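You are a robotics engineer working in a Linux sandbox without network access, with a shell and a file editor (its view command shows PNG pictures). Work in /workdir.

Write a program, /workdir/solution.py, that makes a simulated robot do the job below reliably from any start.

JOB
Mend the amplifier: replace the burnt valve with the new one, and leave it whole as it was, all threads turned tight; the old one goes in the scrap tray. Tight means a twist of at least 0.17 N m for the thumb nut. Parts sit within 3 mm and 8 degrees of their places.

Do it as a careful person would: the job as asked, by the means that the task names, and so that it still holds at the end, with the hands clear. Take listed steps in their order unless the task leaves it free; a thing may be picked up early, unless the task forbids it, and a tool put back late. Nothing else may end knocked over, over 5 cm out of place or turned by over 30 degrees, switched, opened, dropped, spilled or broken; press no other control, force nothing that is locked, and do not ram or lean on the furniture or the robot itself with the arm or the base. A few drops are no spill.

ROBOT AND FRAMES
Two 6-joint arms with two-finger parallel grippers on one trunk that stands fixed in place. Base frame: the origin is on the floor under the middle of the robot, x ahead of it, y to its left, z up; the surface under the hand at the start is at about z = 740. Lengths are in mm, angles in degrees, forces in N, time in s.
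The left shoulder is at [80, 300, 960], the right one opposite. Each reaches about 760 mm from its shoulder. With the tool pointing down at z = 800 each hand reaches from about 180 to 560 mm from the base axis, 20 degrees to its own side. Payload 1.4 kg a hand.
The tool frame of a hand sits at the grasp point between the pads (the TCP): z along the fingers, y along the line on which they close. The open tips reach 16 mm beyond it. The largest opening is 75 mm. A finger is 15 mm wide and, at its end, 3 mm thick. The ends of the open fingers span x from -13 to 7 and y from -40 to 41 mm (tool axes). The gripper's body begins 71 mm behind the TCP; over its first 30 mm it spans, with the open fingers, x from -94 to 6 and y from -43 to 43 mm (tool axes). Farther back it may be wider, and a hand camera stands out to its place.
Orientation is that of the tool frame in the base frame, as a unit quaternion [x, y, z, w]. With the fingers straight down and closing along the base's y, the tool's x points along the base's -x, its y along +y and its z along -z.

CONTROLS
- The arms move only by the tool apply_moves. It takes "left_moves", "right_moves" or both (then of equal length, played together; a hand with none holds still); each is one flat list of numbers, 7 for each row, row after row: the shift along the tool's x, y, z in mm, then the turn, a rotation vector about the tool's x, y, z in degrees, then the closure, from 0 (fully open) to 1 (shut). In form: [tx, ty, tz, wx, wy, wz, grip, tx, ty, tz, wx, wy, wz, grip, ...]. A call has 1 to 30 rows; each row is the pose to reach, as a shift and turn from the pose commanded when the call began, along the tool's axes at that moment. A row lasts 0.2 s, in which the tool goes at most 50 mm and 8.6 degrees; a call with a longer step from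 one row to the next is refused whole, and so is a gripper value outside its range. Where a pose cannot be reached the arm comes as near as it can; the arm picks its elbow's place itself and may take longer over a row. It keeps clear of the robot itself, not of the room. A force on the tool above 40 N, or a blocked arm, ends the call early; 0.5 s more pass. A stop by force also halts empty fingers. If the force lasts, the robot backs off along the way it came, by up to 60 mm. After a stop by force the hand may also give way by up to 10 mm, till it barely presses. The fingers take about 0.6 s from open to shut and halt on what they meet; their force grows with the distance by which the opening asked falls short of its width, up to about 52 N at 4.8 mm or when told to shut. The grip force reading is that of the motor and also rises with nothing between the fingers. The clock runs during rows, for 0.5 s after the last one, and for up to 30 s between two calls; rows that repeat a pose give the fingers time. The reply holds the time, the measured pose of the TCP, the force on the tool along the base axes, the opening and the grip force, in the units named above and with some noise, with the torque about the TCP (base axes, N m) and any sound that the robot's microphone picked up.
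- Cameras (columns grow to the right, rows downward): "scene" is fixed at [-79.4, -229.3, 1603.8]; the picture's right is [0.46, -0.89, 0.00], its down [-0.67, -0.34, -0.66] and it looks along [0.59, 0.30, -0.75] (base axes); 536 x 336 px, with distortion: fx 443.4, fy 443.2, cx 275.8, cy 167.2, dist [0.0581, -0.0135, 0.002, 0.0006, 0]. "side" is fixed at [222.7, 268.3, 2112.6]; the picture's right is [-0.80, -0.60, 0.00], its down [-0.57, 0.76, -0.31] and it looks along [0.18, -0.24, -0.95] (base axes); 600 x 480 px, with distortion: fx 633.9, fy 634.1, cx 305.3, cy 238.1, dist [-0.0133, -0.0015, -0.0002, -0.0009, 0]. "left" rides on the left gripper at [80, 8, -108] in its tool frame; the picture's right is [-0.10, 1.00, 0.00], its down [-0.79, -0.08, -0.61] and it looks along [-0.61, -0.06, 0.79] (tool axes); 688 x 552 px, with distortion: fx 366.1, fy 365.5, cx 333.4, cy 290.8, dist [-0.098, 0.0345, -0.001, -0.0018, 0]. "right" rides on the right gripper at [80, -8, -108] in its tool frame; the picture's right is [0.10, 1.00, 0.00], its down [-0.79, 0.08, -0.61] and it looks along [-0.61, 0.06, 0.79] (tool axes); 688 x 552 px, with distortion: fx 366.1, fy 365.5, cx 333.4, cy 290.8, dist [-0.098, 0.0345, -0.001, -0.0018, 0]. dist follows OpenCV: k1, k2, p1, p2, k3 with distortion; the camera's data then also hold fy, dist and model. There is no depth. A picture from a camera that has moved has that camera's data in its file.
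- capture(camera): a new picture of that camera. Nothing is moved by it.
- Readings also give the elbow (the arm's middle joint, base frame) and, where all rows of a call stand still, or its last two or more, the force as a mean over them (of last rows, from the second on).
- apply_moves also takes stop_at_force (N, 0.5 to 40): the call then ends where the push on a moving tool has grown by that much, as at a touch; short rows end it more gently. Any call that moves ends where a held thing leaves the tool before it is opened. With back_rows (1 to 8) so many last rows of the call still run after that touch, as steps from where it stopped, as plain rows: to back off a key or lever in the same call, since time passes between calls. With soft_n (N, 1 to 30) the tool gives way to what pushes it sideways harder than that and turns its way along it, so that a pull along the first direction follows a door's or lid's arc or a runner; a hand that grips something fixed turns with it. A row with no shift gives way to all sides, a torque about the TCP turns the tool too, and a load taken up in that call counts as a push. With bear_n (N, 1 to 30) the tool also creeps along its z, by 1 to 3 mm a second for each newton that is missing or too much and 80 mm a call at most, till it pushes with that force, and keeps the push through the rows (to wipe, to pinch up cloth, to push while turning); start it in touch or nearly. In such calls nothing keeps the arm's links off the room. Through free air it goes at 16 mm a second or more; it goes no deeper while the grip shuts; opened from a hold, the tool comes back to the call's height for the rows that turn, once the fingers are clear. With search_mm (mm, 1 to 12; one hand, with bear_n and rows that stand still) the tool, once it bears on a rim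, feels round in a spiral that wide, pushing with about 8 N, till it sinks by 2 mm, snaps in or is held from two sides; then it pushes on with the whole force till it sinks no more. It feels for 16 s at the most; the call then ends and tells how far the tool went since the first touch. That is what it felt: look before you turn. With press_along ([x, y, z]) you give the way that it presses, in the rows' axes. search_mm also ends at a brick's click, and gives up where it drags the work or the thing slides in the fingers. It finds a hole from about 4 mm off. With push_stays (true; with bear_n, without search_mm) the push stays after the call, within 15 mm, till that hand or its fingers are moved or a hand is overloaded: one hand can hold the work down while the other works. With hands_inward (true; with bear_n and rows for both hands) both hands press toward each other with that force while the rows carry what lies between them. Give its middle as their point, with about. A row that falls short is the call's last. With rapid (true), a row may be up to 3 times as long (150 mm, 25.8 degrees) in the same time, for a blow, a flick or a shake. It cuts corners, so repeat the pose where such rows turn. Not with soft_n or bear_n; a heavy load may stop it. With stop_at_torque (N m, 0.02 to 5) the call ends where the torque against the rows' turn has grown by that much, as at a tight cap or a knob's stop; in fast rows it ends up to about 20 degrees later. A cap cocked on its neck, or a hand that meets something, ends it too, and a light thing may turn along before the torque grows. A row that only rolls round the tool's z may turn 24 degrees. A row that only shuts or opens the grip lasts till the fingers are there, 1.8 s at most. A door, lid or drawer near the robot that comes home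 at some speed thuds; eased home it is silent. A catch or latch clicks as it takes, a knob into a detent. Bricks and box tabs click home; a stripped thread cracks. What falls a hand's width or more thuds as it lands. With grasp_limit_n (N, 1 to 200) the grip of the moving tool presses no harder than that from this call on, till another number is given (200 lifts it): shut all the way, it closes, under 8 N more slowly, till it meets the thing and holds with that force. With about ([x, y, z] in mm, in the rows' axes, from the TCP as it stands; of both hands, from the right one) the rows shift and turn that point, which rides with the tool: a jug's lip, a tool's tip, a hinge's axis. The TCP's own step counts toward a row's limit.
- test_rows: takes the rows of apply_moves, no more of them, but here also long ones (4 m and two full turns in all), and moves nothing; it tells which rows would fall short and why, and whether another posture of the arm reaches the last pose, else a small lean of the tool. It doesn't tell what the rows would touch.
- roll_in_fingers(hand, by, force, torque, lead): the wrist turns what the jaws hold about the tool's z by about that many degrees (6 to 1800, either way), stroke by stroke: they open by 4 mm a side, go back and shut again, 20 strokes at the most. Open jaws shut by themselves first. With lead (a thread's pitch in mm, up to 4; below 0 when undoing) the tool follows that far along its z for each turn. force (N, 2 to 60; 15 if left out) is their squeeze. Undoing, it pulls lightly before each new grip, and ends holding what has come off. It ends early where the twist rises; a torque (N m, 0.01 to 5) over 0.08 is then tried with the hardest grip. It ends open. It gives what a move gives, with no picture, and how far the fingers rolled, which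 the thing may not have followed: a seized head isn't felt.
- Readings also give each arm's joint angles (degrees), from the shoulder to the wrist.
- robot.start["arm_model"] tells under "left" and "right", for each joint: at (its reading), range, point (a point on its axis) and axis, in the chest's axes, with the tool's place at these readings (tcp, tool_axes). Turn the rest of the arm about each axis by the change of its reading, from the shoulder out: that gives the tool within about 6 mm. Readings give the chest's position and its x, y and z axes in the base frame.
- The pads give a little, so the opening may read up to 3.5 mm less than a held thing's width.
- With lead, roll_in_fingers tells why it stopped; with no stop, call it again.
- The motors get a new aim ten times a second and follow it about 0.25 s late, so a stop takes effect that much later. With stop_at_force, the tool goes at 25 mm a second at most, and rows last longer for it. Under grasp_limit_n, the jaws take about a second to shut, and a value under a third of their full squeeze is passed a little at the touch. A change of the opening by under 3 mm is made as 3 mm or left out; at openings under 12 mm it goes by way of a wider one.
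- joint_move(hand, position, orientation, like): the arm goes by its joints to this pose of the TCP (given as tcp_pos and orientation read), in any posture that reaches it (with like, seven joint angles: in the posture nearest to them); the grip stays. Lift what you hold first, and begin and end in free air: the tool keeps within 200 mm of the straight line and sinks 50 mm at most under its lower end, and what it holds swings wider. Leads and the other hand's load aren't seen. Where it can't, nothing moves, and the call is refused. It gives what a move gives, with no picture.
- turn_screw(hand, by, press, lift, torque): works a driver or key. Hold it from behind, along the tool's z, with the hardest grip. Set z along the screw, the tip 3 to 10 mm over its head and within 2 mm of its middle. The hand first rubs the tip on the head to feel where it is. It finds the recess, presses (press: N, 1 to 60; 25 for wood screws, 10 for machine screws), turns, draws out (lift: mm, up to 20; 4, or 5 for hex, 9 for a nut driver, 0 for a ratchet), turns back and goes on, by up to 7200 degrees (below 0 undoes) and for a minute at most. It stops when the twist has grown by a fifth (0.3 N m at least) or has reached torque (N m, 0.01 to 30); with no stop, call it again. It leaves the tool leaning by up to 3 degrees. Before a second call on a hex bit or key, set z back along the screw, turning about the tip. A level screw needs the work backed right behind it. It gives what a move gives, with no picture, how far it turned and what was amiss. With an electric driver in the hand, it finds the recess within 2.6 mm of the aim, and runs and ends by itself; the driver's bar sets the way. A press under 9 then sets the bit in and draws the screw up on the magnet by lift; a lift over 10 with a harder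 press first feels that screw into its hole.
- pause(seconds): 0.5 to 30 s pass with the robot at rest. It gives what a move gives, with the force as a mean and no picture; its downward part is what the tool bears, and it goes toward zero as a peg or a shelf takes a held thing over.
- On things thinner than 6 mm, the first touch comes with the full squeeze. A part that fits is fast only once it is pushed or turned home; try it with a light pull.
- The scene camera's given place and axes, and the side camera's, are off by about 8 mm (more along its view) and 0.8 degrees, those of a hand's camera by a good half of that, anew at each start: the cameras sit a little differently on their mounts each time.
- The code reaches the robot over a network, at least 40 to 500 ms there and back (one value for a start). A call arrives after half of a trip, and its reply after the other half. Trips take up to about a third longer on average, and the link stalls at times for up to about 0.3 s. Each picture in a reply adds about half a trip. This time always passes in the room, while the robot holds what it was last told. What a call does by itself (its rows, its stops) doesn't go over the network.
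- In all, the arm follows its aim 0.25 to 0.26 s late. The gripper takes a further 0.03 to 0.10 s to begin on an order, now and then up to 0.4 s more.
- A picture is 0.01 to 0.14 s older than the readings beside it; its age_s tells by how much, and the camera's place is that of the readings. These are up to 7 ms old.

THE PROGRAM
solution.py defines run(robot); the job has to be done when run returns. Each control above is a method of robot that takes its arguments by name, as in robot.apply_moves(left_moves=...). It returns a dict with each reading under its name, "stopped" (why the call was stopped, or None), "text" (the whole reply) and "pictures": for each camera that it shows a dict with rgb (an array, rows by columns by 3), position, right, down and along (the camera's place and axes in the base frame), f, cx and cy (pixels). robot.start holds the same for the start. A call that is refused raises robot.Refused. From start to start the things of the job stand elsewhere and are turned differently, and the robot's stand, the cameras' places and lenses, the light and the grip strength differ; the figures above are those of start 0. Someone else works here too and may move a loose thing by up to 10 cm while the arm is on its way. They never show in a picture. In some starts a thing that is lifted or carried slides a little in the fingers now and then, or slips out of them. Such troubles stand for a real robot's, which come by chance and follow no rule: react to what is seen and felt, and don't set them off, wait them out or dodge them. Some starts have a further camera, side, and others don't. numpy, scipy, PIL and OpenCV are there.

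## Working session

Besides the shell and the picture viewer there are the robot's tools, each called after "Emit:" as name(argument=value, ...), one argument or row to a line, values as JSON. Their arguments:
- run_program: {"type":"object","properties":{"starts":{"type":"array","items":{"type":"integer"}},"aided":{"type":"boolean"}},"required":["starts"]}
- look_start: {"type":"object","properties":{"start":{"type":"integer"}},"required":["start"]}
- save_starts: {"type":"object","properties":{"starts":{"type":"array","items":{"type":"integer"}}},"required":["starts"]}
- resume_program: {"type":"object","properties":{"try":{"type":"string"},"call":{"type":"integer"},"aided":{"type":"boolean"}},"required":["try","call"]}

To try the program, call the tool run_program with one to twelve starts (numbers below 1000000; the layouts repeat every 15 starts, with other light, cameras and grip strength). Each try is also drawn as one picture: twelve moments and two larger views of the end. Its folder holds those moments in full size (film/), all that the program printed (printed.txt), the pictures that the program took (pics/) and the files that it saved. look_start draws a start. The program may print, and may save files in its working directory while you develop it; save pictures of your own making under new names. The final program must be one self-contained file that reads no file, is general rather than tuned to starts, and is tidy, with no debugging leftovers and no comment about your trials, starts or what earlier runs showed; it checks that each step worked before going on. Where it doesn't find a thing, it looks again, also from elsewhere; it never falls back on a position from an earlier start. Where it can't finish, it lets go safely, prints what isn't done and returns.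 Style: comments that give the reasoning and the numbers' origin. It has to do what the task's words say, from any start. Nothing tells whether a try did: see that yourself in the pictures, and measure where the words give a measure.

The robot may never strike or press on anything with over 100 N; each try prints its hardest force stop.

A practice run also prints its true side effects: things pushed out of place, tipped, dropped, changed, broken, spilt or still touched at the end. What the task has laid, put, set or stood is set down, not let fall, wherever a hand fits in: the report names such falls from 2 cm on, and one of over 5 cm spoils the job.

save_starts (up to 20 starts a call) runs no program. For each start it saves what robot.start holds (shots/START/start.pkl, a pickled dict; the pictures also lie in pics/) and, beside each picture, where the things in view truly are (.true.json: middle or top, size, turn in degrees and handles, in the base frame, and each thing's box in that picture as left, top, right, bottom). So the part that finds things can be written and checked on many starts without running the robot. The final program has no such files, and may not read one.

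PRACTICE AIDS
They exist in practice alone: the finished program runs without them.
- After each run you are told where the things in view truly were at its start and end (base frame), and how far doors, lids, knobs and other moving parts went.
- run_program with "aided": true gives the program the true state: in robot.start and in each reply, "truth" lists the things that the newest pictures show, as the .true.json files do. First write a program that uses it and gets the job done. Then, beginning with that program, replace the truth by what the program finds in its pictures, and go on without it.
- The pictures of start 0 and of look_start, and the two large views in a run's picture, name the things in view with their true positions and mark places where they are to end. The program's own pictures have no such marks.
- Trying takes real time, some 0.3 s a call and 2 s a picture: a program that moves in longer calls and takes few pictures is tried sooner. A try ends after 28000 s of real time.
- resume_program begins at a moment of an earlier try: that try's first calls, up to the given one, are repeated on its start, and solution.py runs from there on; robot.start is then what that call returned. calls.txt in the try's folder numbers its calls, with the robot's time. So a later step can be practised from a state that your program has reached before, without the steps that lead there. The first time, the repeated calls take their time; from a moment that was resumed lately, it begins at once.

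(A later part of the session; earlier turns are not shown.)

```bash
cd /workdir; cat src/00* src/10* src/20* 2>/dev/null
```

```text
"""Replace the amplifier's burnt valve.  Lengths in mm, angles in degrees, forces in N."""
from functools import partial

import cv2
import numpy as np
from numpy.linalg import inv, norm
from scipy.spatial.transform import Rotation

TABLE = 740.0
UP = np.array([0.0, 0.0, 1.0])


class Trouble(Exception):
    """A step did not work out; missing is a thing that wasn't where it should be."""

    def __init__(self, what, missing=None):
        super().__init__(what)
        self.missing = missing


# ---------------------------------------------------------------- frames

def rot(x=0.0, y=0.0, z=0.0):
    """Rotation matrix of a rotation vector."""
    return cv2.Rodrigues(np.radians([float(x), float(y), float(z)]))[0]


def rotvec(R):
    return Rotation.from_matrix(R[..., :3, :3]).as_rotvec(degrees=True)


def frame(p=(0, 0, 0), R=None):
    T = np.eye(4)
    T[:3, 3] = p
    if R is not None:
        T[:3, :3] = R
    return T


def placed(x, y, yaw, z=0.0):
    return frame((x, y, z), rot(z=yaw))


def apply(T, points):
    return np.asarray(points, float) @ T[:3, :3].T + T[:3, 3]


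def unit(v):
    return v / np.maximum(norm(v, axis=-1, keepdims=True), 1e-9)


def wrap(angle):
    return (angle + 180) % 360 - 180


def bearing(v):
    return float(np.degrees(np.arctan2(v[1], v[0])))


def heading(angle):
    return np.array([np.cos(np.radians(angle)), np.sin(np.radians(angle)), 0.0])


def between(a, b):
    """Angle between two directions."""
    return float(np.degrees(np.arccos(np.clip(unit(a) @ unit(b), -1, 1))))


def motion(x, pivot=np.zeros(3)):
    """Rigid motion: a turn by x[3:] about the pivot, then a shift by x[:3]."""
    R = rot(*x[3:])
    return frame(pivot - R @ pivot + x[:3], R)


def motion_of(M, pivot):
    return np.r_[apply(M, pivot) - pivot, rotvec(M)]


def raised(T, dz):
    return frame(dz * UP) @ T


def blend(T0, T1, count):
    """Poses on the straight way from T0 to T1, without T0."""
    turn = rotvec(T1 @ inv(T0))
    return [frame(T0[:3, 3] + s * (T1[:3, 3] - T0[:3, 3]), rot(*(s * turn)) @ T0[:3, :3])
            for s in np.arange(1, count + 1) / count]


def attitude(yaw, pitch, lean=0.0):
    """Tool axes.  With all three zero the fingers point down and the camera is behind them (-x);
    pitch swings the fingers forward about their closing line, lean swings them sideways."""
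    return rot(z=yaw) @ rot(x=lean) @ rot(y=-pitch) @ np.diag([-1.0, 1.0, -1.0])


def tool_at(place, R, point=(0, 0, 0)):
    """The tool's pose that brings the given point of it to a place."""
    return frame(place - R @ point, R)


# ---------------------------------------------------------------- kinematics
# The chain of robot.start["arm_model"] with the upper arm upright and the forearm level, both arms
# counted the same way round: base yaw, shoulder, elbow, wrist pitch, wrist yaw, roll.

SIDE = {"left": 1, "right": -1}
LINKS = np.array([[0, 0, 0], [20, 0, 0], [0, 0, 264], [245, 0, 60], [74, 0, 0], [0, 0, 0]], float)
AXES = (2, 1, 1, 1, 2, 0)
FLANGE = frame((166.3, 0, -44), rot(y=90))
LOW = np.array([-148, -88, -88, -88, -88, -118.0])
HIGH = np.array([148, 118, 85, 88, 88, 118.0])


def shoulder(hand):
    return np.array([60.0, 300.0 * SIDE[hand], 960.0])


def chain(hand, q):
    """Frames of the six joints and the tool, for one or many sets of joint angles."""
    q = np.radians(q)
    T = np.broadcast_to(frame(shoulder(hand)), q.shape[:-1] + (4, 4))
    frames = []
    for j, axis in enumerate(AXES):
        step = np.array(np.broadcast_to(frame(LINKS[j]), T.shape))
        a, b = (axis + 1) % 3, (axis + 2) % 3
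        step[..., a, a] = step[..., b, b] = np.cos(q[..., j])
        step[..., b, a] = np.sin(q[..., j])
        step[..., a, b] = -step[..., b, a]
        T = T @ step
        frames.append(T)
    return np.stack(frames + [T @ FLANGE], -3)


def forward(hand, q):
    return chain(hand, q)[..., 6, :, :]


def inverse(hand, T):
    """Elbow-up joint angles of one or many tool poses; NaN beyond the arm's length."""
    F = np.asarray(T) @ inv(FLANGE)
    wrist = F[..., :3, 3] - shoulder(hand)
    yaw = np.arctan2(wrist[..., 1], wrist[..., 0])
    out = np.stack([np.cos(yaw), np.sin(yaw), 0 * yaw], -1)
    across = np.stack([-np.sin(yaw), np.cos(yaw), 0 * yaw], -1)
    along = F[..., :3, 0]
    swing = np.arcsin(np.clip((along * across).sum(-1), -1, 1))
    dip = (np.arctan2(-along[..., 2], (along * out).sum(-1)) + np.pi / 2) % (2 * np.pi) - np.pi / 2
    r = (wrist * out).sum(-1) - LINKS[1, 0] - LINKS[4, 0] * np.cos(dip)
    h = wrist[..., 2] + LINKS[4, 0] * np.sin(dip)
    a, b, d = norm(LINKS[2]), norm(LINKS[3]), np.hypot(r, h)
    with np.errstate(invalid="ignore"):
        upper = np.pi / 2 - np.arctan2(h, r) - np.arccos((a * a + d * d - b * b) / (2 * a * d))
        elbow = np.arcsin((a * a + b * b - d * d) / (2 * a * b)) + np.arctan2(LINKS[3, 2], LINKS[3, 0])
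    normal = out * np.sin(dip)[..., None] + UP * np.cos(dip)[..., None]
    roll = np.arctan2((F[..., :3, 1] * normal).sum(-1), (F[..., :3, 2] * normal).sum(-1))
    return np.degrees(np.stack([yaw, upper, elbow, dip - upper - elbow, swing, roll], -1))


def slack(q):
    """Degrees left to the nearest joint limit.  The elbow is straight at -76 degrees; from -62 on
    small corrections of the tool would need large ones of the joints, so that counts as a limit."""
    left = np.minimum(np.minimum(q - LOW, HIGH - q).min(-1), q[..., 2] + 62)
    return np.nan_to_num(left, nan=-99.0)


def strain(q):
    """0 to 1 as the arm stretches out.  The hand truly lies up to 15 mm beyond where it is read, so
    from an elbow of -42 degrees on the arm may be at its end unawares, and then falls short."""
    return np.clip(np.nan_to_num(-42 - q[..., 2]) / 15, 0, 1)


def tool_slopes(hand, q, point=(0, 0, 0)):
    """Columns: shift of a point of the tool and the tool's turn, for one degree of each joint."""
    F = chain(hand, q)
    axes = F[np.arange(6), :3, AXES]
    return np.c_[np.radians(np.cross(axes, apply(F[6], point) - F[:6, :3, 3])), axes].T

# ---------------------------------------------------------------- edge fitting
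# Things are modelled as boxes and cylinders.  Their visible edges are projected into a picture and
# moved till they lie on colour steps of the expected kind.

# Typical RGB of each material's top and side faces; only the ratios between them are used.
COLOURS = {
    "table": ((160, 108, 62), (160, 108, 62)), "red": ((100, 48, 48), (85, 42, 32)),
    "dark": ((60, 56, 54), (44, 36, 32)), "cream": ((165, 145, 110), (165, 145, 110)),
    "brass": ((160, 122, 45), (105, 68, 20)), "steel": ((170, 160, 150), (110, 95, 85)),
    "slot": ((28, 20, 18), (28, 20, 18)), "white": ((190, 180, 165), (150, 135, 120)),
    "ply": ((190, 150, 90), (125, 90, 45)), "hole": ((100, 70, 35), (100, 70, 35)),
    "glass": ((110, 92, 76), (110, 92, 76)),
    "black": ((45, 41, 39), (45, 41, 39)), "bore": ((60, 40, 12), (60, 40, 12)),
    "milk": ((170, 160, 145), (170, 160, 145)),
}


def features(rgb):
    """Log brightness, red over green, green over blue: their steps don't depend on light or cast."""
    r, g, b = np.moveaxis(np.log(np.asarray(rgb, np.float32) + 12), -1, 0)
    return np.stack([0.3 * (r + g), 1.6 * (r - g), 1.2 * (g - b)], -1)


def face_steps():
    """The step of the features across an edge between any two faces.  Cameras blur hue more than
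    brightness, so only half of the change in hue shows at the edge itself."""
    faces = np.reshape(list(COLOURS.values()), (-1, 3)).astype(float)
    middle, change = (faces[:, None] + faces) / 2, faces[:, None] - faces
    light = change @ (0.3, 0.59, 0.11)
    change = light[..., None] + 0.5 * (change - light[..., None])
    return 5 * (features(middle + change / 10) - features(middle - change / 10))


FACE_STEPS = face_steps()
FACE_INDEX = {name: 2 * i for i, name in enumerate(COLOURS)}


class View:
    """A picture with its camera; pose is the camera's frame (right, down, along)."""

    def __init__(self, picture):
        self.rgb = picture["rgb"]
        self.height, self.width = self.rgb.shape[:2]
        self.K = np.array([[picture["f"], 0, picture["cx"]],
                           [0, picture.get("fy", picture["f"]), picture["cy"]], [0, 0, 1]])
        self.dist = np.array(picture.get("dist", np.zeros(5)), float)
        u, _, v = np.linalg.svd(np.c_[picture["right"], picture["down"], picture["along"]])
        self.pose = frame(picture["position"], u @ v)
        self.hidden = np.zeros((self.height, self.width), np.uint8)
        self.smooth = cv2.GaussianBlur(self.rgb.astype(np.float32), (0, 0), 0.7)
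        self.features = features(self.smooth)
        self.slopes = {}

    @property
    def eye(self):
        return self.pose[:3, 3]

    def project(self, points):
        c = apply(inv(self.pose), points)
        x, y = np.moveaxis(c[..., :2] / np.maximum(c[..., 2:], 1e-3), -1, 0)
        k1, k2, p1, p2, k3 = self.dist
        r = np.minimum(x * x + y * y, 2.2)    # the lens polynomial only holds inside the picture
        g = 1 + r * (k1 + r * (k2 + r * k3))
        u = x * g + 2 * p1 * x * y + p2 * (r + 2 * x * x)
        v = y * g + p1 * (r + 2 * y * y) + 2 * p2 * x * y
        return np.stack([self.K[0, 0] * u + self.K[0, 2], self.K[1, 1] * v + self.K[1, 2]], -1)

    def rays(self, pixels):
        n = cv2.undistortPointsIter(np.reshape(pixels, (-1, 1, 2)).astype(float), self.K, self.dist,
                                    None, None, (cv2.TERM_CRITERIA_COUNT, 20, 0)).reshape(-1, 2)
        return unit(np.c_[n, np.ones(len(n))] @ self.pose[:3, :3].T)

    def at_height(self, pixels, z):
        d = self.rays(pixels)
        return self.eye + d * ((z - self.eye[2]) / np.minimum(d[:, 2:], -1e-3))

    def sample(self, image, pixels, outside=0):
        p = np.atleast_3d(pixels).astype(np.float32) if pixels.ndim == 3 else pixels[None].astype(np.float32)
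        how = cv2.INTER_NEAREST if image.dtype == np.uint8 else cv2.INTER_LINEAR
        got = cv2.remap(image, p[..., 0], p[..., 1], how, borderValue=outside)
        return got if pixels.ndim == 3 else got[0]

    def shows(self, pixels):
        """Which pixels are inside the picture and not covered by the hand."""
        return self.sample(self.hidden, pixels, 1) == 0

    def slope_table(self, blur):
        """Direction of the colour gradient at each pixel, blurred and flattened, with an empty border."""
        if not self.slopes:
            soft = cv2.GaussianBlur(self.features, (0, 0), 1.0)
            g = np.concatenate([cv2.Sobel(soft, cv2.CV_32F, 1, 0), cv2.Sobel(soft, cv2.CV_32F, 0, 1)], 2) / 8
            g /= np.sqrt((g * g).sum(2, keepdims=True) + 0.035 ** 2)    # wood grain stays below 0.035
            g[self.hidden > 0] = 0
            self.slopes[0] = g
        if blur not in self.slopes:
            soft = cv2.GaussianBlur(self.slopes[0], (0, 0), blur)
            self.slopes[blur] = np.pad(soft, ((1, 1), (1, 1), (0, 0))).reshape(-1, 6)
        return self.slopes[blur]

    def edge_score(self, pixels, expected, blur):
        """How well each set of pixels lies on gradients like the expected ones."""
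        u, v = np.moveaxis(np.clip(pixels + 1.5, 0, (self.width + 1, self.height + 1)).astype(np.int32), -1, 0)
        return np.einsum("zpk,pk->z", self.slope_table(blur).take(v * (self.width + 2) + u, 0), expected)


class Body:
    """A rigid thing.  Solids are (material, box) with box = (x0, x1, y0, y1, z0, z1) or (material,
    cylinder) with cylinder = (x, y, radius, z0, z1).  Material None only hides what lies behind."""

    def __init__(self, solids, pose=None, step=3.0):
        self.solids, self.step = solids, step
        self.pose = np.eye(4) if pose is None else pose
        parts = [part for k, (material, size) in enumerate(solids) if material for part in self.rims(k, size)]
        self.fixed_edges = parts

    def rims(self, k, size):
        if len(size) == 5:
            x, y, r, z0, z1 = size
            a = np.linspace(0, 2 * np.pi, max(10, int(9 * r / self.step)), endpoint=False)
            for z in (z0, z1) if z1 - z0 > 1 else (z1,):
                yield k, np.c_[x + r * np.cos(a), y + r * np.sin(a), z + 0 * a], np.c_[-np.sin(a), np.cos(a), 0 * a]
            return
        spans = np.reshape(size, (3, 2))
        faces = [s if s[1] - s[0] > 1 else s[1:] for s in spans]
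        for a, (lo, hi) in enumerate(spans):
            if hi - lo > 5:
                t = np.linspace(lo + 2.5, hi - 2.5, max(1, int((hi - lo - 2) / self.step)))
                for u in faces[(a + 1) % 3]:
                    for v in faces[(a + 2) % 3]:
                        yield k, np.roll(np.c_[t, u + 0 * t, v + 0 * t], a, 1), np.tile(np.eye(3)[a], (len(t), 1))

    def edges(self, eye):
        """Points, directions, solids and radii of curvature of all edges, with the cylinders'
        outlines as seen from the eye."""
        ex, ey, _ = apply(inv(self.pose), eye)
        parts = [(*part, 0) for part in self.fixed_edges]
        for k, (material, size) in enumerate(self.solids):
            if material and len(size) == 5 and size[4] - size[3] > 4:
                x, y, r, z0, z1 = size
                z = np.arange(z0 + 1.5, z1 - 1, 0.7 * self.step)
                half = np.degrees(np.arccos(r / max(np.hypot(ex - x, ey - y), r)))
                for angle in bearing((ex - x, ey - y)) + np.array([-half, half]):
                    parts.append((k, (x, y, 0) + r * heading(angle) + z[:, None] * UP, np.tile(UP, (len(z), 1)), r))
        solid, points, directions, radius = zip(*parts)
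        counts = [len(p) for p in points]
        return (apply(self.pose, np.vstack(points)), np.vstack(directions) @ self.pose[:3, :3].T,
                np.repeat(solid, counts), np.repeat(radius, counts))

    def intercept(self, eye, rays, depth, face):
        """Shorten depth, and note the face, where a ray meets this body first."""
        o, d = apply(inv(self.pose), eye), rays @ self.pose[:3, :3]
        d = np.where(np.abs(d) < 1e-9, 1e-9, d)
        for material, size in self.solids:
            if len(size) == 6:
                t = np.sort((np.reshape(size, (3, 2)) - o[:, None]) / d[:, :, None], 2)
                enter, leave, cap = t[:, :, 0].max(1), t[:, :, 1].min(1), t[:, 2, 0]
            else:
                c = o[:2] - size[:2]
                a, b = (d[:, :2] ** 2).sum(1), d[:, :2] @ c
                root = np.sqrt(np.maximum(b * b - a * (c @ c - size[2] ** 2), 0))
                cap, end = np.sort((np.array(size[3:]) - o[2]) / d[:, 2:], 1).T
                enter, leave = np.maximum((-b - root) / a, cap), np.minimum((-b + root) / a, end)
            hit = (enter < leave) & (enter > 0) & (enter < depth)
            depth[hit] = enter[hit]
            face[hit] = FACE_INDEX[material] + (cap < enter)[hit] if material else -1


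def cast(bodies, eye, rays):
    """Distance to, and face index of, what each ray meets first; the table if nothing else."""
    depth = np.where(rays[:, 2] < -0.02, (TABLE - eye[2]) / np.minimum(rays[:, 2], -0.02), 5000.0)
    face = np.zeros(len(rays), int)
    for body in bodies:
        body.intercept(eye, rays, depth, face)
    return depth, face


class Outline:
    """The visible edge points of some bodies, with the normal and the colour step of each.
    aloft: what lies behind them need not be the table, it may as well be pale or dark."""

    def __init__(self, view, bodies, others=(), border=0, aloft=False):
        found = [body.edges(view.eye) for body in bodies]
        points, tangents, solid, radius = (np.concatenate(part) for part in zip(*found))
        body = np.concatenate([np.full(len(part[0]), i) for i, part in enumerate(found)])
        rays, distance = unit(points - view.eye), norm(points - view.eye, axis=1)
        across = np.cross(rays, tangents)
        aside = unit(across) * 1.5 / view.K[0, 0]
        (t1, f1), (t2, f2) = (cast([*bodies, *others], view.eye, unit(rays + s * aside)) for s in (1, -1))
        step = FACE_STEPS[f1, f2]
        pixels = view.project(points)
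        # A ray that passes just inside a round outline meets the surface well before that outline.
        inside = 1.5 * distance / view.K[0, 0]
        nearer = 1.5 + 3 * inside + np.sqrt(2 * radius * inside) / np.maximum(norm(across, axis=1), 0.25)
        keep = ((np.abs(np.minimum(t1, t2) - distance) < nearer)
                & (f1 >= 0) & (f2 >= 0) & (norm(step, axis=1) > 0.05) & (norm(across, axis=1) > 0.25)
                & (rays @ view.pose[:3, 2] > 0.4) & (pixels > 3 - border).all(1)
                & (pixels < np.array([view.width, view.height]) - 4 + border).all(1))
        self.points, self.steps, pixels = points[keep], unit(step[keep]), pixels[keep]
        self.body, self.solid = body[keep], solid[keep]
        self.rivals = []
        for face in (FACE_INDEX["white"], FACE_INDEX["black"]) if aloft else ():
            rival = FACE_STEPS[np.where(f1, f1, face), np.where(f2, f2, face)][keep]
            self.rivals.append(unit(rival) * (norm(rival, axis=1, keepdims=True) > 0.2))
        along = unit(view.project(self.points + 0.2 * tangents[keep]) - pixels)
        self.normals = along[:, ::-1] * (-1, 1)
        side = view.project(self.points + 0.2 * unit(across[keep])) - pixels
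        self.normals *= np.sign((side * self.normals).sum(1))[:, None]

    def gradients(self):
        return (self.normals[:, :, None] * self.steps[:, None, :]).reshape(-1, 6).astype(np.float32)


def pixel_jacobian(view, points, pivot):
    here = view.project(points)
    return np.stack([view.project(apply(motion(d, pivot), points)) - here for d in 0.02 * np.eye(6)], -1) / 0.02


def rough_guesses(view, outline, spread, pivot):
    """The few best of some thousand random motions, narrowed down on ever sharper gradients."""
    rng = np.random.default_rng(0)
    some = rng.permutation(len(outline.points))[:260]
    pixels, expected = view.project(outline.points[some]), outline.gradients()[some]
    J = pixel_jacobian(view, outline.points[some], pivot) @ spread
    across = np.einsum("pi,pik->pk", outline.normals[some], J)
    metric = across.T @ across / len(across)    # z @ metric @ z: mean square shift of the edges in pixels
    size = spread.shape[1]
    guesses = rng.normal(size=(2400, size)) * rng.choice([0.5, 1, 1, 1], (2400, 1))
    for blur, reach, keep in ((4, 4, 40), (4, 2.5, 30), (2, 1.5, 20), (2, 1, 12), (1, 0.6, 4)):
        moved = pixels + (guesses @ J.reshape(-1, size).T).reshape(len(guesses), -1, 2)
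        ranked = guesses[np.argsort(-view.edge_score(moved, expected, blur))[:600]]
        best = []
        while len(ranked) and len(best) < keep:
            best.append(ranked[0])
            d = ranked - ranked[0]
            ranked = ranked[((d @ metric) * d).sum(1) > max(1.3 * reach, 2.5) ** 2]
        jitter = np.linalg.cholesky(inv(metric / reach ** 2 + 4 * np.eye(size)))
        guesses = np.vstack([best, np.repeat(best, 35, 0) + rng.normal(size=(35 * len(best), size)) @ jitter.T])
    return best


def edge_candidates(view, pixels, outline, reach):
    """Along each normal: where the picture's edges lie (pixels) and how like the expected step they are."""
    t = np.arange(-reach - 1, reach + 1.01, 0.5)
    line = pixels[:, None] + t[None, :, None] * outline.normals[:, None]
    along = 1.2 * (outline.normals[:, ::-1] * (-1, 1))[:, None]
    colour, plain = (sum(view.sample(image, line + s * along) for s in (-1, 0, 1)) / 3
                     for image in (view.features, view.smooth))
    seen = view.shows(line).all(1) & view.shows(line[:, [0, -1]] + 2 * along).all(1)
    step = (colour[:, 2:] - colour[:, :-2])[:, 1:-1]
    size = norm(step, axis=2) + 1e-6
    cosine = np.einsum("ptk,rpk->rpt", step, [outline.steps, *outline.rivals]).max(0) / size
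    likeness = np.clip(cosine, 0, 1) ** 2 * np.minimum(size / 0.06, 1)
    # The place comes from the plain values, as the logarithm would pull it to the dark side.
    slope = norm(plain[:, 2:] - plain[:, :-2], axis=2)
    a, b, c = slope[:, :-2], slope[:, 1:-1], slope[:, 2:]
    peak = (b > a) & (b >= c) & (size > 0.018) & seen[:, None]
    place = t[2:-2] + 0.25 * peak * (a - c) / np.minimum(a - 2 * b + c, -1e-6)
    return place, peak * likeness * np.sqrt(b / (b.max(1, keepdims=True) + 1e-6)), seen


class Fit:
    """Robust least squares for the motion spread @ z (z of unit variance) of an outline."""

    # Edges are found to half a pixel, but some eight neighbouring points share each error.
    VARIANCE = 0.5 ** 2 * 8

    def __init__(self, view, outline, spread, pivot, z, reaches):
        rows = np.arange(len(outline.points))
        for reach in reaches:
            points = apply(motion(spread @ z, pivot), outline.points)
            place, likeness, self.seen = edge_candidates(view, view.project(points), outline, reach)
            full = np.einsum("pi,pik->pk", outline.normals, pixel_jacobian(view, points, pivot))
            J, dz = full @ spread, np.zeros(len(z))
            for width in np.maximum(reach * np.array([0.5, 0.35, 0.25, 0.2, 0.2]), 0.6):
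                weights = likeness / (1 + ((place - (J @ dz)[:, None]) / width) ** 2) ** 2
                pick = weights.argmax(1)
                self.weights, target = weights[rows, pick], place[rows, pick]
                A = J.T * self.weights / self.VARIANCE
                dz = np.linalg.solve(A @ J + np.eye(len(z)), A @ target - z)
            z = z + dz
        self.z, self.outline, self.residuals = z, outline, target - J @ dz
        self.information = (full.T * self.weights) @ full / self.VARIANCE
        self.motion = motion(spread @ z, pivot)
        moved = view.project(apply(self.motion, outline.points)) - view.project(outline.points)
        self.shift = float(np.sqrt(np.mean((moved * outline.normals).sum(1) ** 2)))    # of the edges, in pixels
        self.support = float(self.weights.sum())
        self.quality = self.support / max(int(self.seen.sum()), 12)


def fit(view, bodies, spread, pivot, others=(), aloft=False):
    """The motion that lays the bodies on the picture, or None if they are out of view.
    spread: six deviations (shift, turn about the pivot) or a root of their covariance."""
    spread = np.diag(spread) if np.ndim(spread) == 1 else spread
    spread, pivot = spread[:, spread.any(0)].astype(float), np.array(pivot, float)
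    outline = Outline(view, bodies, others, 30, aloft)
    if len(outline.points) < 8:
        return None
    guesses = rough_guesses(view, outline, spread, pivot) + [np.zeros(spread.shape[1])]
    best = max((Fit(view, outline, spread, pivot, z, (5, 2.5)) for z in guesses),
               key=lambda f: f.support - 0.5 * f.z @ f.z)
    # What is visible, and where cylinders have their outline, has changed with the motion.
    before = [body.pose for body in bodies]
    for body in bodies:
        body.pose = best.motion @ body.pose
    outline = Outline(view, bodies, others, 0, aloft)
    for body, pose in zip(bodies, before):
        body.pose = pose
    if len(outline.points) < 8:
        return None
    outline.points = apply(inv(best.motion), outline.points)
    return Fit(view, outline, spread, pivot, best.z, (3, 2))
```

```bash
cd /workdir; cat src/30* src/40*
```

```text
# ---------------------------------------------------------------- the arm

# Spheres round the moving parts; sizes are those of the task's text and of the hand's pictures.
# The shut finger on the +y side is a wedge: at each z of the tool, its far edge (x) and half its thickness.
FINGER_ROWS = [(14.5, -6, 1.5), (8, -10.5, 2.1), (0, -16, 2.7), (-10, -23, 3.5), (-20, -30, 5), (-32, -42, 6.7),
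               (-46, -64, 8.7), (-60, -97, 11)]
FINGER_SPHERES = [((x, r, z), r) for z, far, r in FINGER_ROWS for x in np.linspace(6 - r, far + r, 4)]
# The hand and the arm: (frame of the chain, centre, radius).
ARM_SPHERES = ([(6, (x, y, -80), 17) for x in (-78, -56, -32, -8) for y in (-30, 0, 30)]
               + [(6, (-44, 0, z), 32) for z in (-105, -135, -166)]
               + [(6, (85, 0, -115), 21), (6, (50, 0, -113), 12), (6, (15, 0, -110), 12)]
               + [(3, (74, 0, 55), 42), (3, (0, 0, 0), 45), (3, (30, 0, 45), 38), (2, (0, 0, 0), 55)]
               + [(2, (x, 0, 60), 38) for x in (60, 120, 185)])
# What the hand's camera sees of a finger and of the rail behind it, as corners in the tool frame.
FINGER_CORNERS = [(6, 0, 16), (6, 2.5, 16), (-5, 0, 16), (-5, 2.5, 16), (-50, 0, -40), (-90, 0, -61),
                  (-90, 24, -61), (4, 24, -61), (4, 0, -61), (4, 18, -38), (4, 0, -75), (4, 24, -75)]
FINGER_TIP = np.array([6.0, 1.8, 16.0])
FULL_OPENING = 75.0


def box_distance(points, pose, box):
    """Signed distance of points from a box."""
    p, spans = apply(inv(pose), points), np.reshape(box, (3, 2))
    d = np.maximum(spans[:, 0] - p, p - spans[:, 1])
    return norm(np.maximum(d, 0), axis=-1) + np.minimum(d.max(-1), 0)


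def distance(points, obstacles):
    """Distance of points from the nearest of the obstacles (pose, box); what is beyond 120 mm doesn't matter."""
    least = np.full(points.shape[:-1], 120.0)
    for pose, box in obstacles:
        spans = np.reshape(box, (3, 2))
        offset = points - apply(pose, spans.mean(1))
        near = np.einsum("...i,...i->...", offset, offset) < (np.maximum(least, 0) + norm(np.diff(spans)) / 2) ** 2
        least[near] = np.minimum(least[near], box_distance(points[near], pose, box))
    return least


class Arm:
    """One arm.  Its readings are off by offsets of the joints, of its foot and of the hand, which
    are learnt from pictures; all poses that go in and out of this class are true ones."""

    # Deviations of these offsets (six joints; shift and turn of the foot; of the hand) before any
    # picture: the task names 2 to 6 degrees for the hand, nearly all from the wrist.  The foot's yaw
    # and level place can't be told from the work's place, so they stay zero.
    UNKNOWN = np.array([0.01, 1, 1, 3, 3, 3, 0.01, 0.01, 6, 0.3, 0.8, 0.01, 8, 8, 8, 0.5, 0.5, 0.5])
    # Play of the gears: a joint trails its motor by this much.
    BACKLASH = np.array([0.17, 0.06, 0.03, 0.06, 0.05, 0.06])
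    # N m for a radian between aim and joint; they agree with the sag under the cage's weight.
    STIFFNESS = np.array([80, 80, 80, 10, 10, 10.0])
    # Stick and slip make a joint's smallest moves this uncertain.
    JERK = np.array([0.1, 0.2, 0.25, 0.1, 0.08, 0.06])

    def __init__(self, robot, hand):
        self.robot, self.hand = robot, hand
        self.errors = np.zeros(18)
        self.trail = np.zeros(6)
        self.heard = ""    # the sounds since this was last emptied
        self.read(robot.start)
        self.aim, self.sent = self.q.copy(), None    # sent: the aim with the effort, if it is known
        self.effort = np.zeros(3), np.zeros(3)       # force that the tool is to exert, and where in it
        self.closure = 0.0
        self.load = []    # spheres (centre, radius) of what is held, in the tool frame
        self.given_mount = inv(self.reading) @ View(robot.start["pictures"][hand]).pose
        self.mount = self.given_mount.copy()    # the camera as seen from the real fingers
        # Friction stops each joint this far short of its aim, going down and going up.
        self.dead = np.array([[0.5, 1.2, 0.85, 0.9, 0.75, 0.75]] * 2)

    # -- readings and the error model

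    def read(self, reply):
        side, key = SIDE[self.hand], self.hand + "_"
        j = reply[key + "joint angles"]
        joints = np.array([-side * j[0], j[1], j[3] - 90, j[4], side * (j[5] - 90), -side * j[6]])
        self.reading = frame(reply[key + "tcp_pos"], Rotation.from_quat(reply[key + "orientation"]).as_matrix())
        # The joints are rounded to 0.1 degree, which is up to a millimetre at the tool; its place is
        # read to 0.1 mm.  Least squares gets the best of both.
        model = forward(self.hand, joints)
        weight = 0.03 / np.array([0.1, 0.1, 0.1, 0.05, 0.05, 0.05])
        A = tool_slopes(self.hand, joints) * weight[:, None]
        q = joints + np.linalg.solve(A.T @ A + np.eye(6), A.T @ (weight * motion_of(self.reading @ inv(model), model[:3, 3])))
        if hasattr(self, "q"):
            self.trail = np.clip(self.trail - (q - self.q), -self.BACKLASH, self.BACKLASH)
        self.q, self.reply = q, reply
        self.opening = reply[key + "opening"]
        self.twist = reply[key + "wrist_torque"][2]    # about the vertical, N m
        self.heard += str(reply.get("heard") or "")

    @staticmethod
    def sag(q):
        """What the arm's weight adds to the joints, as measured against pictures: the shoulder and the
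        wrist bend with their load, and the wrist's play falls to the loaded side."""
        r = np.radians(q)
        dip, sag = r[..., 1:4].sum(-1), np.zeros_like(r)
        pitch, yaw = np.cos(dip), -np.sin(r[..., 4]) * np.sin(dip)
        sag[..., 1] = 0.25 * np.sin(r[..., 1])
        sag[..., 3] = 0.36 * pitch + 0.08 * np.tanh(25 * pitch)
        sag[..., 4] = 0.1 * yaw + 0.1 * np.tanh(8 * yaw)
        return sag

    def foot(self, errors):
        return motion(errors[6:12], shoulder(self.hand))

    def camera_pose(self, q, errors):
        return (self.foot(errors) @ forward(self.hand, q + errors[:6] + self.sag(q))
                @ motion(errors[12:]) @ self.given_mount)

    def hand_offset(self):
        return motion(self.errors[12:]) @ self.given_mount @ inv(self.mount)

    def pose_at(self, q):
        return self.camera_pose(q, self.errors) @ inv(self.mount)

    @property
    def joints(self):
        return self.q + self.trail

    @property
    def pose(self):
        return self.pose_at(self.joints)

    def joints_for(self, poses):
        q = inverse(self.hand, inv(self.foot(self.errors)) @ np.asarray(poses) @ inv(self.hand_offset())) - self.errors[:6]
        return q - self.sag(q)

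    def look(self):
        """A picture from the hand, placed by the error model, with the hand itself masked."""
        reply = self.robot.capture(camera=self.hand)
        self.heard += str(reply.get("heard") or "")
        view = View(reply["pictures"][self.hand])
        view.pose = self.camera_pose(self.joints, self.errors)
        pose = self.pose
        for side in (1, -1):
            corners = (np.array(FINGER_CORNERS) + (0, self.opening / 2 + self.closure * 1.5, 0)) * (1, side, 1)
            cv2.fillConvexPoly(view.hidden, cv2.convexHull(np.int32(view.project(apply(pose, corners)))), 1)
        rail = view.project(apply(pose, [(-70, -45, -64), (-70, 45, -64), (0, -45, -62), (0, 45, -62)]))
        view.hidden[int(rail[2:, 1].min()) - 8:] = 1
        margin = 7 if (self.mount != self.given_mount).any() else 45
        view.hidden = cv2.dilate(view.hidden, np.ones((margin, margin), np.uint8))
        return view

    # -- clearance

    def spheres(self, q, opening=None, load=None):
        """Centres (poses x spheres x 3) and radii of the fingers, the arm and the load."""
        half = (self.opening if opening is None else opening) / 2
        parts = [(6, (x, side * (y + half), z), r) for (x, y, z), r in FINGER_SPHERES for side in (1, -1)]
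        parts += ARM_SPHERES + [(6, c, r) for c, r in (self.load if load is None else load)]
        frames = self.foot(self.errors) @ chain(self.hand, np.atleast_2d(q) + self.errors[:6])
        frames[:, 6] = frames[:, 6] @ self.hand_offset()
        index, centres, radii = (np.array(part) for part in zip(*parts))
        spread = np.zeros((len(index), 7, 4))
        spread[np.arange(len(index)), index] = np.c_[centres, np.ones(len(index))]
        return spread.reshape(-1, 28) @ frames[:, :, :3].swapaxes(2, 3).reshape(-1, 28, 3), radii

    def gaps(self, q, obstacles, opening=None, load=None):
        """Gap of each sphere to the obstacles (pose, box) and the table, for each set of joint angles."""
        q = np.atleast_2d(q)
        reached = slack(q) > 1
        centres, radii = self.spheres(q[reached], opening, load)
        gaps = np.full((len(q), len(radii)), -99.0)
        gaps[reached] = np.minimum(distance(centres, obstacles), centres[..., 2] - TABLE) - radii
        return gaps

    def clearance(self, q, obstacles, opening=None):
        return self.gaps(q, obstacles, opening).min(1)

    def merit(self, poses, obstacles, opening):
        """How good poses are to work in: 1 with room to spare; 0 or less with the finger tips 1.5 mm
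        from an obstacle, the rest of the fingers 3 mm, the arm 7 mm, or a joint 3 degrees from its limit."""
        q = self.joints_for(poses).reshape(-1, 6)
        gaps = np.split(self.gaps(q, obstacles, opening, []), [len(FINGER_SPHERES), 2 * len(FINGER_SPHERES)], 1)
        spare = [(gaps[0].min(1) - 1.5) / 2.5, (gaps[1].min(1) - 3) / 4, (gaps[2].min(1) - 7) / 7, (slack(q) - 3) / 5]
        return (1 - np.exp(-np.maximum(spare, -3)).sum(0) - 0.3 * strain(q)).reshape(np.shape(poses)[:-2])

    def route(self, goal, obstacles, gap):
        """Joint waypoints to the goal: straight if that is clear, else by the shortest of many detours."""
        start = np.clip(self.q, LOW + 1.5, HIGH - 1.5)
        ends = self.clearance(np.array([start, goal]), obstacles)

        def clear(a, b, first, last):
            # Near its ends a way need not be clearer than these ends are.
            count = int(np.abs(b - a).max() / 2.5) + 2
            s = np.linspace(0, 1, count)
            need = np.minimum.reduce([gap + 0 * s, first - 2 + 1.2 * s * count, last - 2 + 1.2 * (1 - s) * count])
            return (self.clearance(a + s[:, None] * (b - a), obstacles) >= need).all()

        if clear(start, goal, *ends):
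            return [goal]
        rng = np.random.default_rng(0)
        weight = np.array([1.5, 1.5, 1.2, 0.7, 0.6, 0.4])
        vias = (start + rng.random((1500, 1)) * (goal - start)
                + rng.normal(size=(1500, 6)) / weight * rng.uniform(4, 30, (1500, 1)))
        vias = vias[self.clearance(vias, obstacles) > gap + 5]
        vias = vias[np.argsort(norm((vias - start) * weight, axis=1) + norm((vias - goal) * weight, axis=1))]
        outward, inward = [], []
        for via in vias[:150].tolist() + vias[150::4].tolist():
            via = np.array(via)
            out, back = clear(start, via, ends[0], 99), clear(via, goal, 99, ends[1])
            if out and back:
                return [via, goal]
            outward += [via] * int(out)
            inward += [via] * int(back)
        for a in outward[:25]:
            for b in inward[:25]:
                if clear(a, b, 99, 99):
                    return [a, b, goal]
        raise Trouble("no clear way for the arm")

    # -- moving

    def with_effort(self, aim):
        """The joints are springs: set off from the aim by this much, they exert the effort."""
        force, point = self.effort
        torques = np.degrees(tool_slopes(self.hand, aim, point)[:3]).T @ force / 1000
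        return np.clip(aim + np.degrees(torques / self.STIFFNESS), LOW + 0.6, HIGH - 0.6)

    def send(self, aims, **options):
        """Play joint aims, one a row.  Steps that are too long for a row are split."""
        if self.sent is None:
            self.renew_aim()
        poses, last = [], self.sent
        for aim in map(self.with_effort, aims):
            count = 1
            while True:
                part = forward(self.hand, np.linspace(last, aim, count + 1))
                steps = inv(part[:-1]) @ part[1:]
                if norm(steps[:, :3, 3], axis=1).max() < 40 and norm(rotvec(steps), axis=1).max() < 8.3:
                    break
                count += 1
            poses += list(part[1:])
            last = aim
        origin = forward(self.hand, self.sent)
        for first in range(0, len(poses), 30):
            steps = inv(origin) @ np.array(poses[first:first + 30])
            rows = np.c_[steps[:, :3, 3], rotvec(steps), np.full(len(steps), self.closure)]
            self.order(self.robot.apply_moves, **{self.hand + "_moves": rows.ravel().tolist()}, **options)
            origin = poses[first:first + 30][-1]
        self.aim, self.sent = aims[-1], last

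    def order(self, control, **arguments):
        try:
            self.read(control(**arguments))
            fault = self.reply["stopped"] or "out of reach" in self.reply["text"] and "out of reach"
        except self.robot.Refused as refusal:
            fault = refusal
        if fault:
            self.aim, self.sent = self.q.copy(), None
            raise Trouble("the arm stopped: %s" % fault)

    def renew_aim(self):
        """Rows count from the last aim, which is unknown at the start and after a stop: set it anew."""
        here = forward(self.hand, self.q)
        self.sent = self.q.copy()
        self.order(self.robot.joint_move, hand=self.hand, position=here[:3, 3].tolist(),
                   orientation=Rotation.from_matrix(here[:3, :3]).as_quat().tolist(),
                   like=self.reply[self.hand + "_joint angles"])

    @property
    def middle(self):
        """The aim, counted from the joints, that just bears the arm's weight."""
        return (self.dead[1] - self.dead[0]) / 2

    def lead(self, way):
        """How far the aim has to run ahead of joints that move the given way (-1 to 1 each)."""
        return way * np.where(way > 0, self.dead[1], self.dead[0])

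    def run_joints(self, path, learn=True, **options):
        """Follow joint angles, with the aim ahead by the friction."""
        path = np.asarray(path)
        if not (slack(path) > -1).all():
            raise Trouble("a pose is out of reach")
        steps = np.diff(np.vstack([self.joints, path]), axis=0)
        way, trail, aims = np.zeros(6), self.trail, []
        for q, step in zip(path, steps):
            way = np.clip(way + step / 0.12, -1, 1)
            trail = np.clip(trail - step, -self.BACKLASH, self.BACKLASH)
            aims.append(q - trail + self.lead(way))
        before = self.q
        self.send(aims + aims[-1:] * 2, **options)
        if learn:
            for j in np.flatnonzero((np.abs(way) == 1) & (way * (self.q - before) > 0.5)):
                short = np.clip(way[j] * (self.aim[j] - self.q[j]), 0, 2.2)
                self.dead[int(way[j] > 0), j] += 0.25 * (short - self.dead[int(way[j] > 0), j])

    def travel(self, goal, obstacles, gap=15):
        """Go to a pose through free air."""
        goal = self.joints_for(goal)
        if slack(goal) < 0:
            raise Trouble("a pose is out of reach")
        for q in self.route(goal, obstacles, gap):
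            # The last bit is taken slowly, so that the joints don't coast past it.
            near = q - (q - self.joints) * min(0.5, 1.5 / max(np.abs(q - self.joints).max(), 1e-6))
            self.run_joints([near, q])

    def follow(self, poses, **options):
        self.run_joints(self.joints_for(poses), **options)

    def line(self, goal, step=8.0, **options):
        """Go straight to a pose, step mm a row."""
        far = max(norm(goal[:3, 3] - self.pose[:3, 3]) / step, norm(rotvec(goal @ inv(self.pose))) / (0.6 * step))
        self.follow(blend(self.pose, goal, int(far) + 1), **options)

    def approach(self, goal, point=(0, 0, 0), **tolerances):
        """Go straight to a pose near other things.  On a long way the joints may run some
        millimetres past their aim, so the last 6 mm are a move of their own."""
        way = goal[:3, 3] - self.pose[:3, 3]
        if norm(way) > 9:
            self.line(frame(-6 * unit(way)) @ goal)
        self.line(goal, step=2)
        return self.settle(goal, point, **tolerances)

    def settle(self, goal, point=(0, 0, 0), level=0.4, height=1.6, turn=1.0, tries=8):
        """Nudge the tool onto a pose, till the given point of it is within the tolerances."""
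        weight = 1 / np.array([level, level, height, turn, turn, turn])
        boost = np.zeros((2, 6))
        for attempt in range(tries + 1):
            miss = weight * motion_of(goal @ inv(self.pose), apply(self.pose, point))
            if attempt == tries or max(norm(miss[:2]), abs(miss[2]), norm(miss[3:])) < 1:
                break
            # Each joint that moves adds its own jerk, so take the set that is likely to end nearest.
            J = tool_slopes(self.hand, self.q, point) * weight[:, None]
            plans = []
            for bits in range(1, 64):
                A = J * (bits >> np.arange(6) & 1)
                step = np.linalg.solve(A.T @ A + np.diag(0.1 * (A * A).sum(0) + 1e-6), A.T @ miss)
                plans.append((norm(miss - A @ step) ** 2 + norm(A * self.JERK) ** 2, step))
            step = min(plans, key=lambda plan: plan[0])[1]
            way, before = np.sign(step.round(4)), self.q
            step = step + np.abs(way) * (self.trail + way * self.BACKLASH)
            # A steady aim makes a joint stick and then jump.  A push of two rows moves it by about
            # 0.6 of what the push has beyond the friction, and can be as small as needed.
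            side = (way > 0).astype(int), np.arange(6)
            push = np.where(way, step / 0.6 + self.lead(way) + way * boost[side], self.middle)
            self.send([before + push] * 2 + [before + step + self.middle] * 2)
            boost[side] += 0.8 * np.clip(way * (before + step - self.q), -0.3, 0.3)
        LOG("  settle", attempt, miss / weight)
        return attempt < tries

    def relax(self):
        """Take the aim back to where the joints are, so that they push on nothing."""
        self.send([self.q + self.middle])

    def open_to(self, opening):
        self.closure = float(np.clip(1 - opening / FULL_OPENING, 0, 1))
        self.send([self.aim])

    def grip(self, force):
        """Shut with a limited force; returns the opening."""
        self.closure = 1.0
        self.send([self.q + self.middle] * 2, grasp_limit_n=force)
        return self.opening


# ---------------------------------------------------------------- the parts
# The amplifier's frame: origin on the floor under the middle socket, x to the right as one faces the
# knobs, y to the back.  All sizes were measured in hand-camera pictures.

DECK = 796.0
CHASSIS = [("red", (-130, 130, -38, 102, 748, 794)), ("cream", (-122.5, 122.5, -38.5, -38, 751.5, 791)),
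           ("dark", (-111, -33.3, 58, 86, DECK, 857.5)), ("dark", (40.3, 104, 58, 86, DECK, 845.5)),
           ("steel", (4, 72, 14.8, DECK, 846)),
           (None, (-102, -42, 46, 98, DECK, 850)), (None, (48, 96, 46, 98, DECK, 840)),
           (None, (0, 20, -53, -38, 765, 785)), (None, (48, 68, -53, -38, 765, 785))]
# Under the cage: two posts that end in studs, three sockets with a dot in front, two sound valves.
STUD_X = 101.0
STUD_TOP = 905.0
STUD_LEAD, THREAD = 8.5, 6.5    # a nut slides this far down a stud, and is then screwed down this far
SOCKET = 799.0
INSIDE = ([("steel", (x, 0, r, z0, z1)) for x in (-STUD_X, STUD_X) for r, z0, z1 in ((4.5, DECK, 888), (3, 888, STUD_TOP))]
          + [("white", (x, 0, 18, DECK, SOCKET)) for x in (-60, 0, 60)]
          + [("white", (x, -22, 1.8, DECK, DECK + 0.1)) for x in (-60, 0, 60)]
          + [(None, (-60, 0, 15.5, SOCKET, 857)), (None, (60, 0, 17, SOCKET, 867))])
# Flat tops of the transformers, where the nuts wait.
NUT_RESTS = [(-95, 72, 857.5), (-49, 72, 857.5), (55, 72, 845.5), (90, 72, 845.5)]

# The cage's frame is the amplifier's when it is in place.
CAGE_TOP = 890.0
HANDLE = np.array([0, 0, 918.0])
CAGE = [("dark", (-113, 113, -31, 31, DECK, CAGE_TOP)), (None, (-45, 45, -5.5, 5.5, CAGE_TOP, 924))]
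SLOTS = [("slot", (s * x - 1.8, s * x + 1.8, -19, 19, CAGE_TOP, CAGE_TOP + 0.1))
         for s in (-1, 1) for x in (4, 12, 20, 28, 52, 60, 68, 76, 84)]

# A nut's frame is at the foot of its hub.
NUT = [("brass", (0, 0, 11.85, 5.5, 13.7)), ("bore", (0, 0, 3.25, 13.7, 13.8))]
NUT_HEAD = np.array([0, 0, 10.5])

CLOSED = CHASSIS + CAGE + [("brass", (x, 0, 11.85, CAGE_TOP + 5.5, CAGE_TOP + 13.7)) for x in (-STUD_X, STUD_X)]

# A valve's frame is at the bottom of its base, z toward the dome, the white line on the -y side.
SPIGOT, PINS = 14.0, 11.0
VALVE_MIDDLE = np.array([0, 0, 32.0])
VALVE_FOOT = [("black", (0, 0, 15.5, 0, 17)), ("black", (0, 0, 3.9, -SPIGOT, 0))]
NEW_VALVE = VALVE_FOOT + [("glass", (0, 0, 14.2, 17, 68)), (None, (0, 0, 12, 68, 77))]
BURNT_VALVE = VALVE_FOOT + [("bore", (0, 0, 14.2, 17, 64)), ("milk", (0, 0, 14.2, 64, 67)),
                            ("milk", (0, 0, 13, 67, 70.5)), ("milk", (0, 0, 10.5, 70.5, 74)), ("milk", (0, 0, 6, 74, 77))]

# The block with a hole in which a valve can stand, and the scrap tray.
STAND_TOP = 760.0
STAND = [("ply", (-28, 28, -28, 28, TABLE, STAND_TOP)), ("hole", (0, 0, 10.5, STAND_TOP, STAND_TOP + 0.1))]
TRAY_SIZE = np.array([85.0, 130.0])
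TRAY_FLOOR, TRAY_RIM = 744.0, 766.0
TRAY = ([(None, (x, x + 3, -65, 65, TABLE, TRAY_RIM)) for x in (-42.5, 39.5)]
        + [(None, (-42.5, 42.5, y, y + 3, TABLE, TRAY_RIM)) for y in (-65, 62)]
        + [(None, (-42.5, 42.5, -65, 65, TABLE + 1, TRAY_FLOOR))])

# Of each thing: its solids; the point about which it is fitted; the spacing of its edge points; the
# least share of them that a true match finds; and, if it is carried, the spheres that stand for it,
# its weight, its width in the fingers, the opening with which they come to it and the axis of the
# round part that they grip.
VALVE = dict(middle=VALVE_MIDDLE, step=1.5, least=0.13, weight=0.4, width=28.5, opening=36, axle=(VALVE_MIDDLE, UP),
             spheres=[((0, 0, -5), 10)] + [((0, 0, z), 15.5) for z in (9, 27, 45, 63)])
MODELS = {
    "chassis": dict(solids=CHASSIS + INSIDE, middle=(0, 0, 830), step=2.5, least=0.15),
    "cage": dict(solids=CAGE + SLOTS, middle=(0, 0, 880), step=3.0, least=0.25, weight=2.85, width=9.5, opening=32,
                 axle=(HANDLE, (1, 0, 0)),
                 spheres=[((x, y, z), 14) for x in np.linspace(-103, 103, 8) for y in (-20, 20) for z in (808, 843, 880)]),
    "nut": dict(solids=NUT, middle=NUT_HEAD, step=1.5, least=0.19, weight=0.3, width=23, opening=36,
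                axle=(NUT_HEAD, UP), spheres=[((0, 0, 9), 12)]),
    "new valve": dict(solids=NEW_VALVE, **VALVE),
    "burnt valve": dict(solids=BURNT_VALVE, **VALVE),
    "stand": dict(solids=STAND, middle=(0, 0, STAND_TOP), step=2.0, least=0.15),
    "tray": dict(solids=TRAY, middle=(0, 0, TRAY_RIM), step=3.0),
}


class Thing(Body):
    """A body that the arm has to keep clear of."""

    def __init__(self, name, pose=None):
        self.name = name
        self.__dict__.update(MODELS[name])
        super().__init__(self.solids, pose, self.step)

    def boxes(self):
        sizes = [s if len(s) == 6 else (s[0] - s[2], s[0] + s[2], s[1] - s[2], s[1] + s[2], s[3], s[4])
                 for _, s in self.solids]
        return [(self.pose, s) for s in sizes if s[5] - s[4] > 3]

    def load(self, grasp):
        """Its spheres in the tool frame; grasp is its pose there."""
        return [(apply(grasp, centre), radius) for centre, radius in self.spheres]

    def room(self, poses, obstacles):
        """Its gap to the obstacles in each of the poses."""
        centres, radii = (np.array(part) for part in zip(*self.spheres))
        points = centres @ poses[..., :3, :3].swapaxes(-1, -2) + poses[..., None, :3, 3]
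        return (distance(points, obstacles) - radii).min(-1)


def lying(x, y, yaw):
    """A valve on the table, its dome toward yaw.  The base is wider than the glass, so the dome is lower."""
    return frame((x, y, TABLE + 15.3), rot(z=yaw) @ rot(y=91.4)) @ frame(-VALVE_MIDDLE)


def not_wood(light, red, yellow):
    return red + yellow < -0.5


# How a thing is sought on the table: its pose at a place, its footprint and height, the turns that
# differ, and its colour (by brightness, red over green, green over blue, each less that of the wood).
SOUGHT = {
    "new valve": (lying, (-32, 36, -14, 14), 15, range(0, 360, 6), not_wood),
    "burnt valve": (lying, (-32, 36, -14, 14), 15, range(0, 360, 6), lambda light, red, yellow: (red + yellow < -0.4) | (light < -0.4)),
    "cage": (lambda *place: placed(*place, TABLE - DECK), (-113, 113, -31, 31), 70, range(0, 180, 4), not_wood),
    "stand": (placed, (-28, 28, -28, 28), 15, range(0, 90, 8), lambda light, red, yellow: (red < -0.1) & (yellow - red > 0.08) & (light > 0)),
}
```

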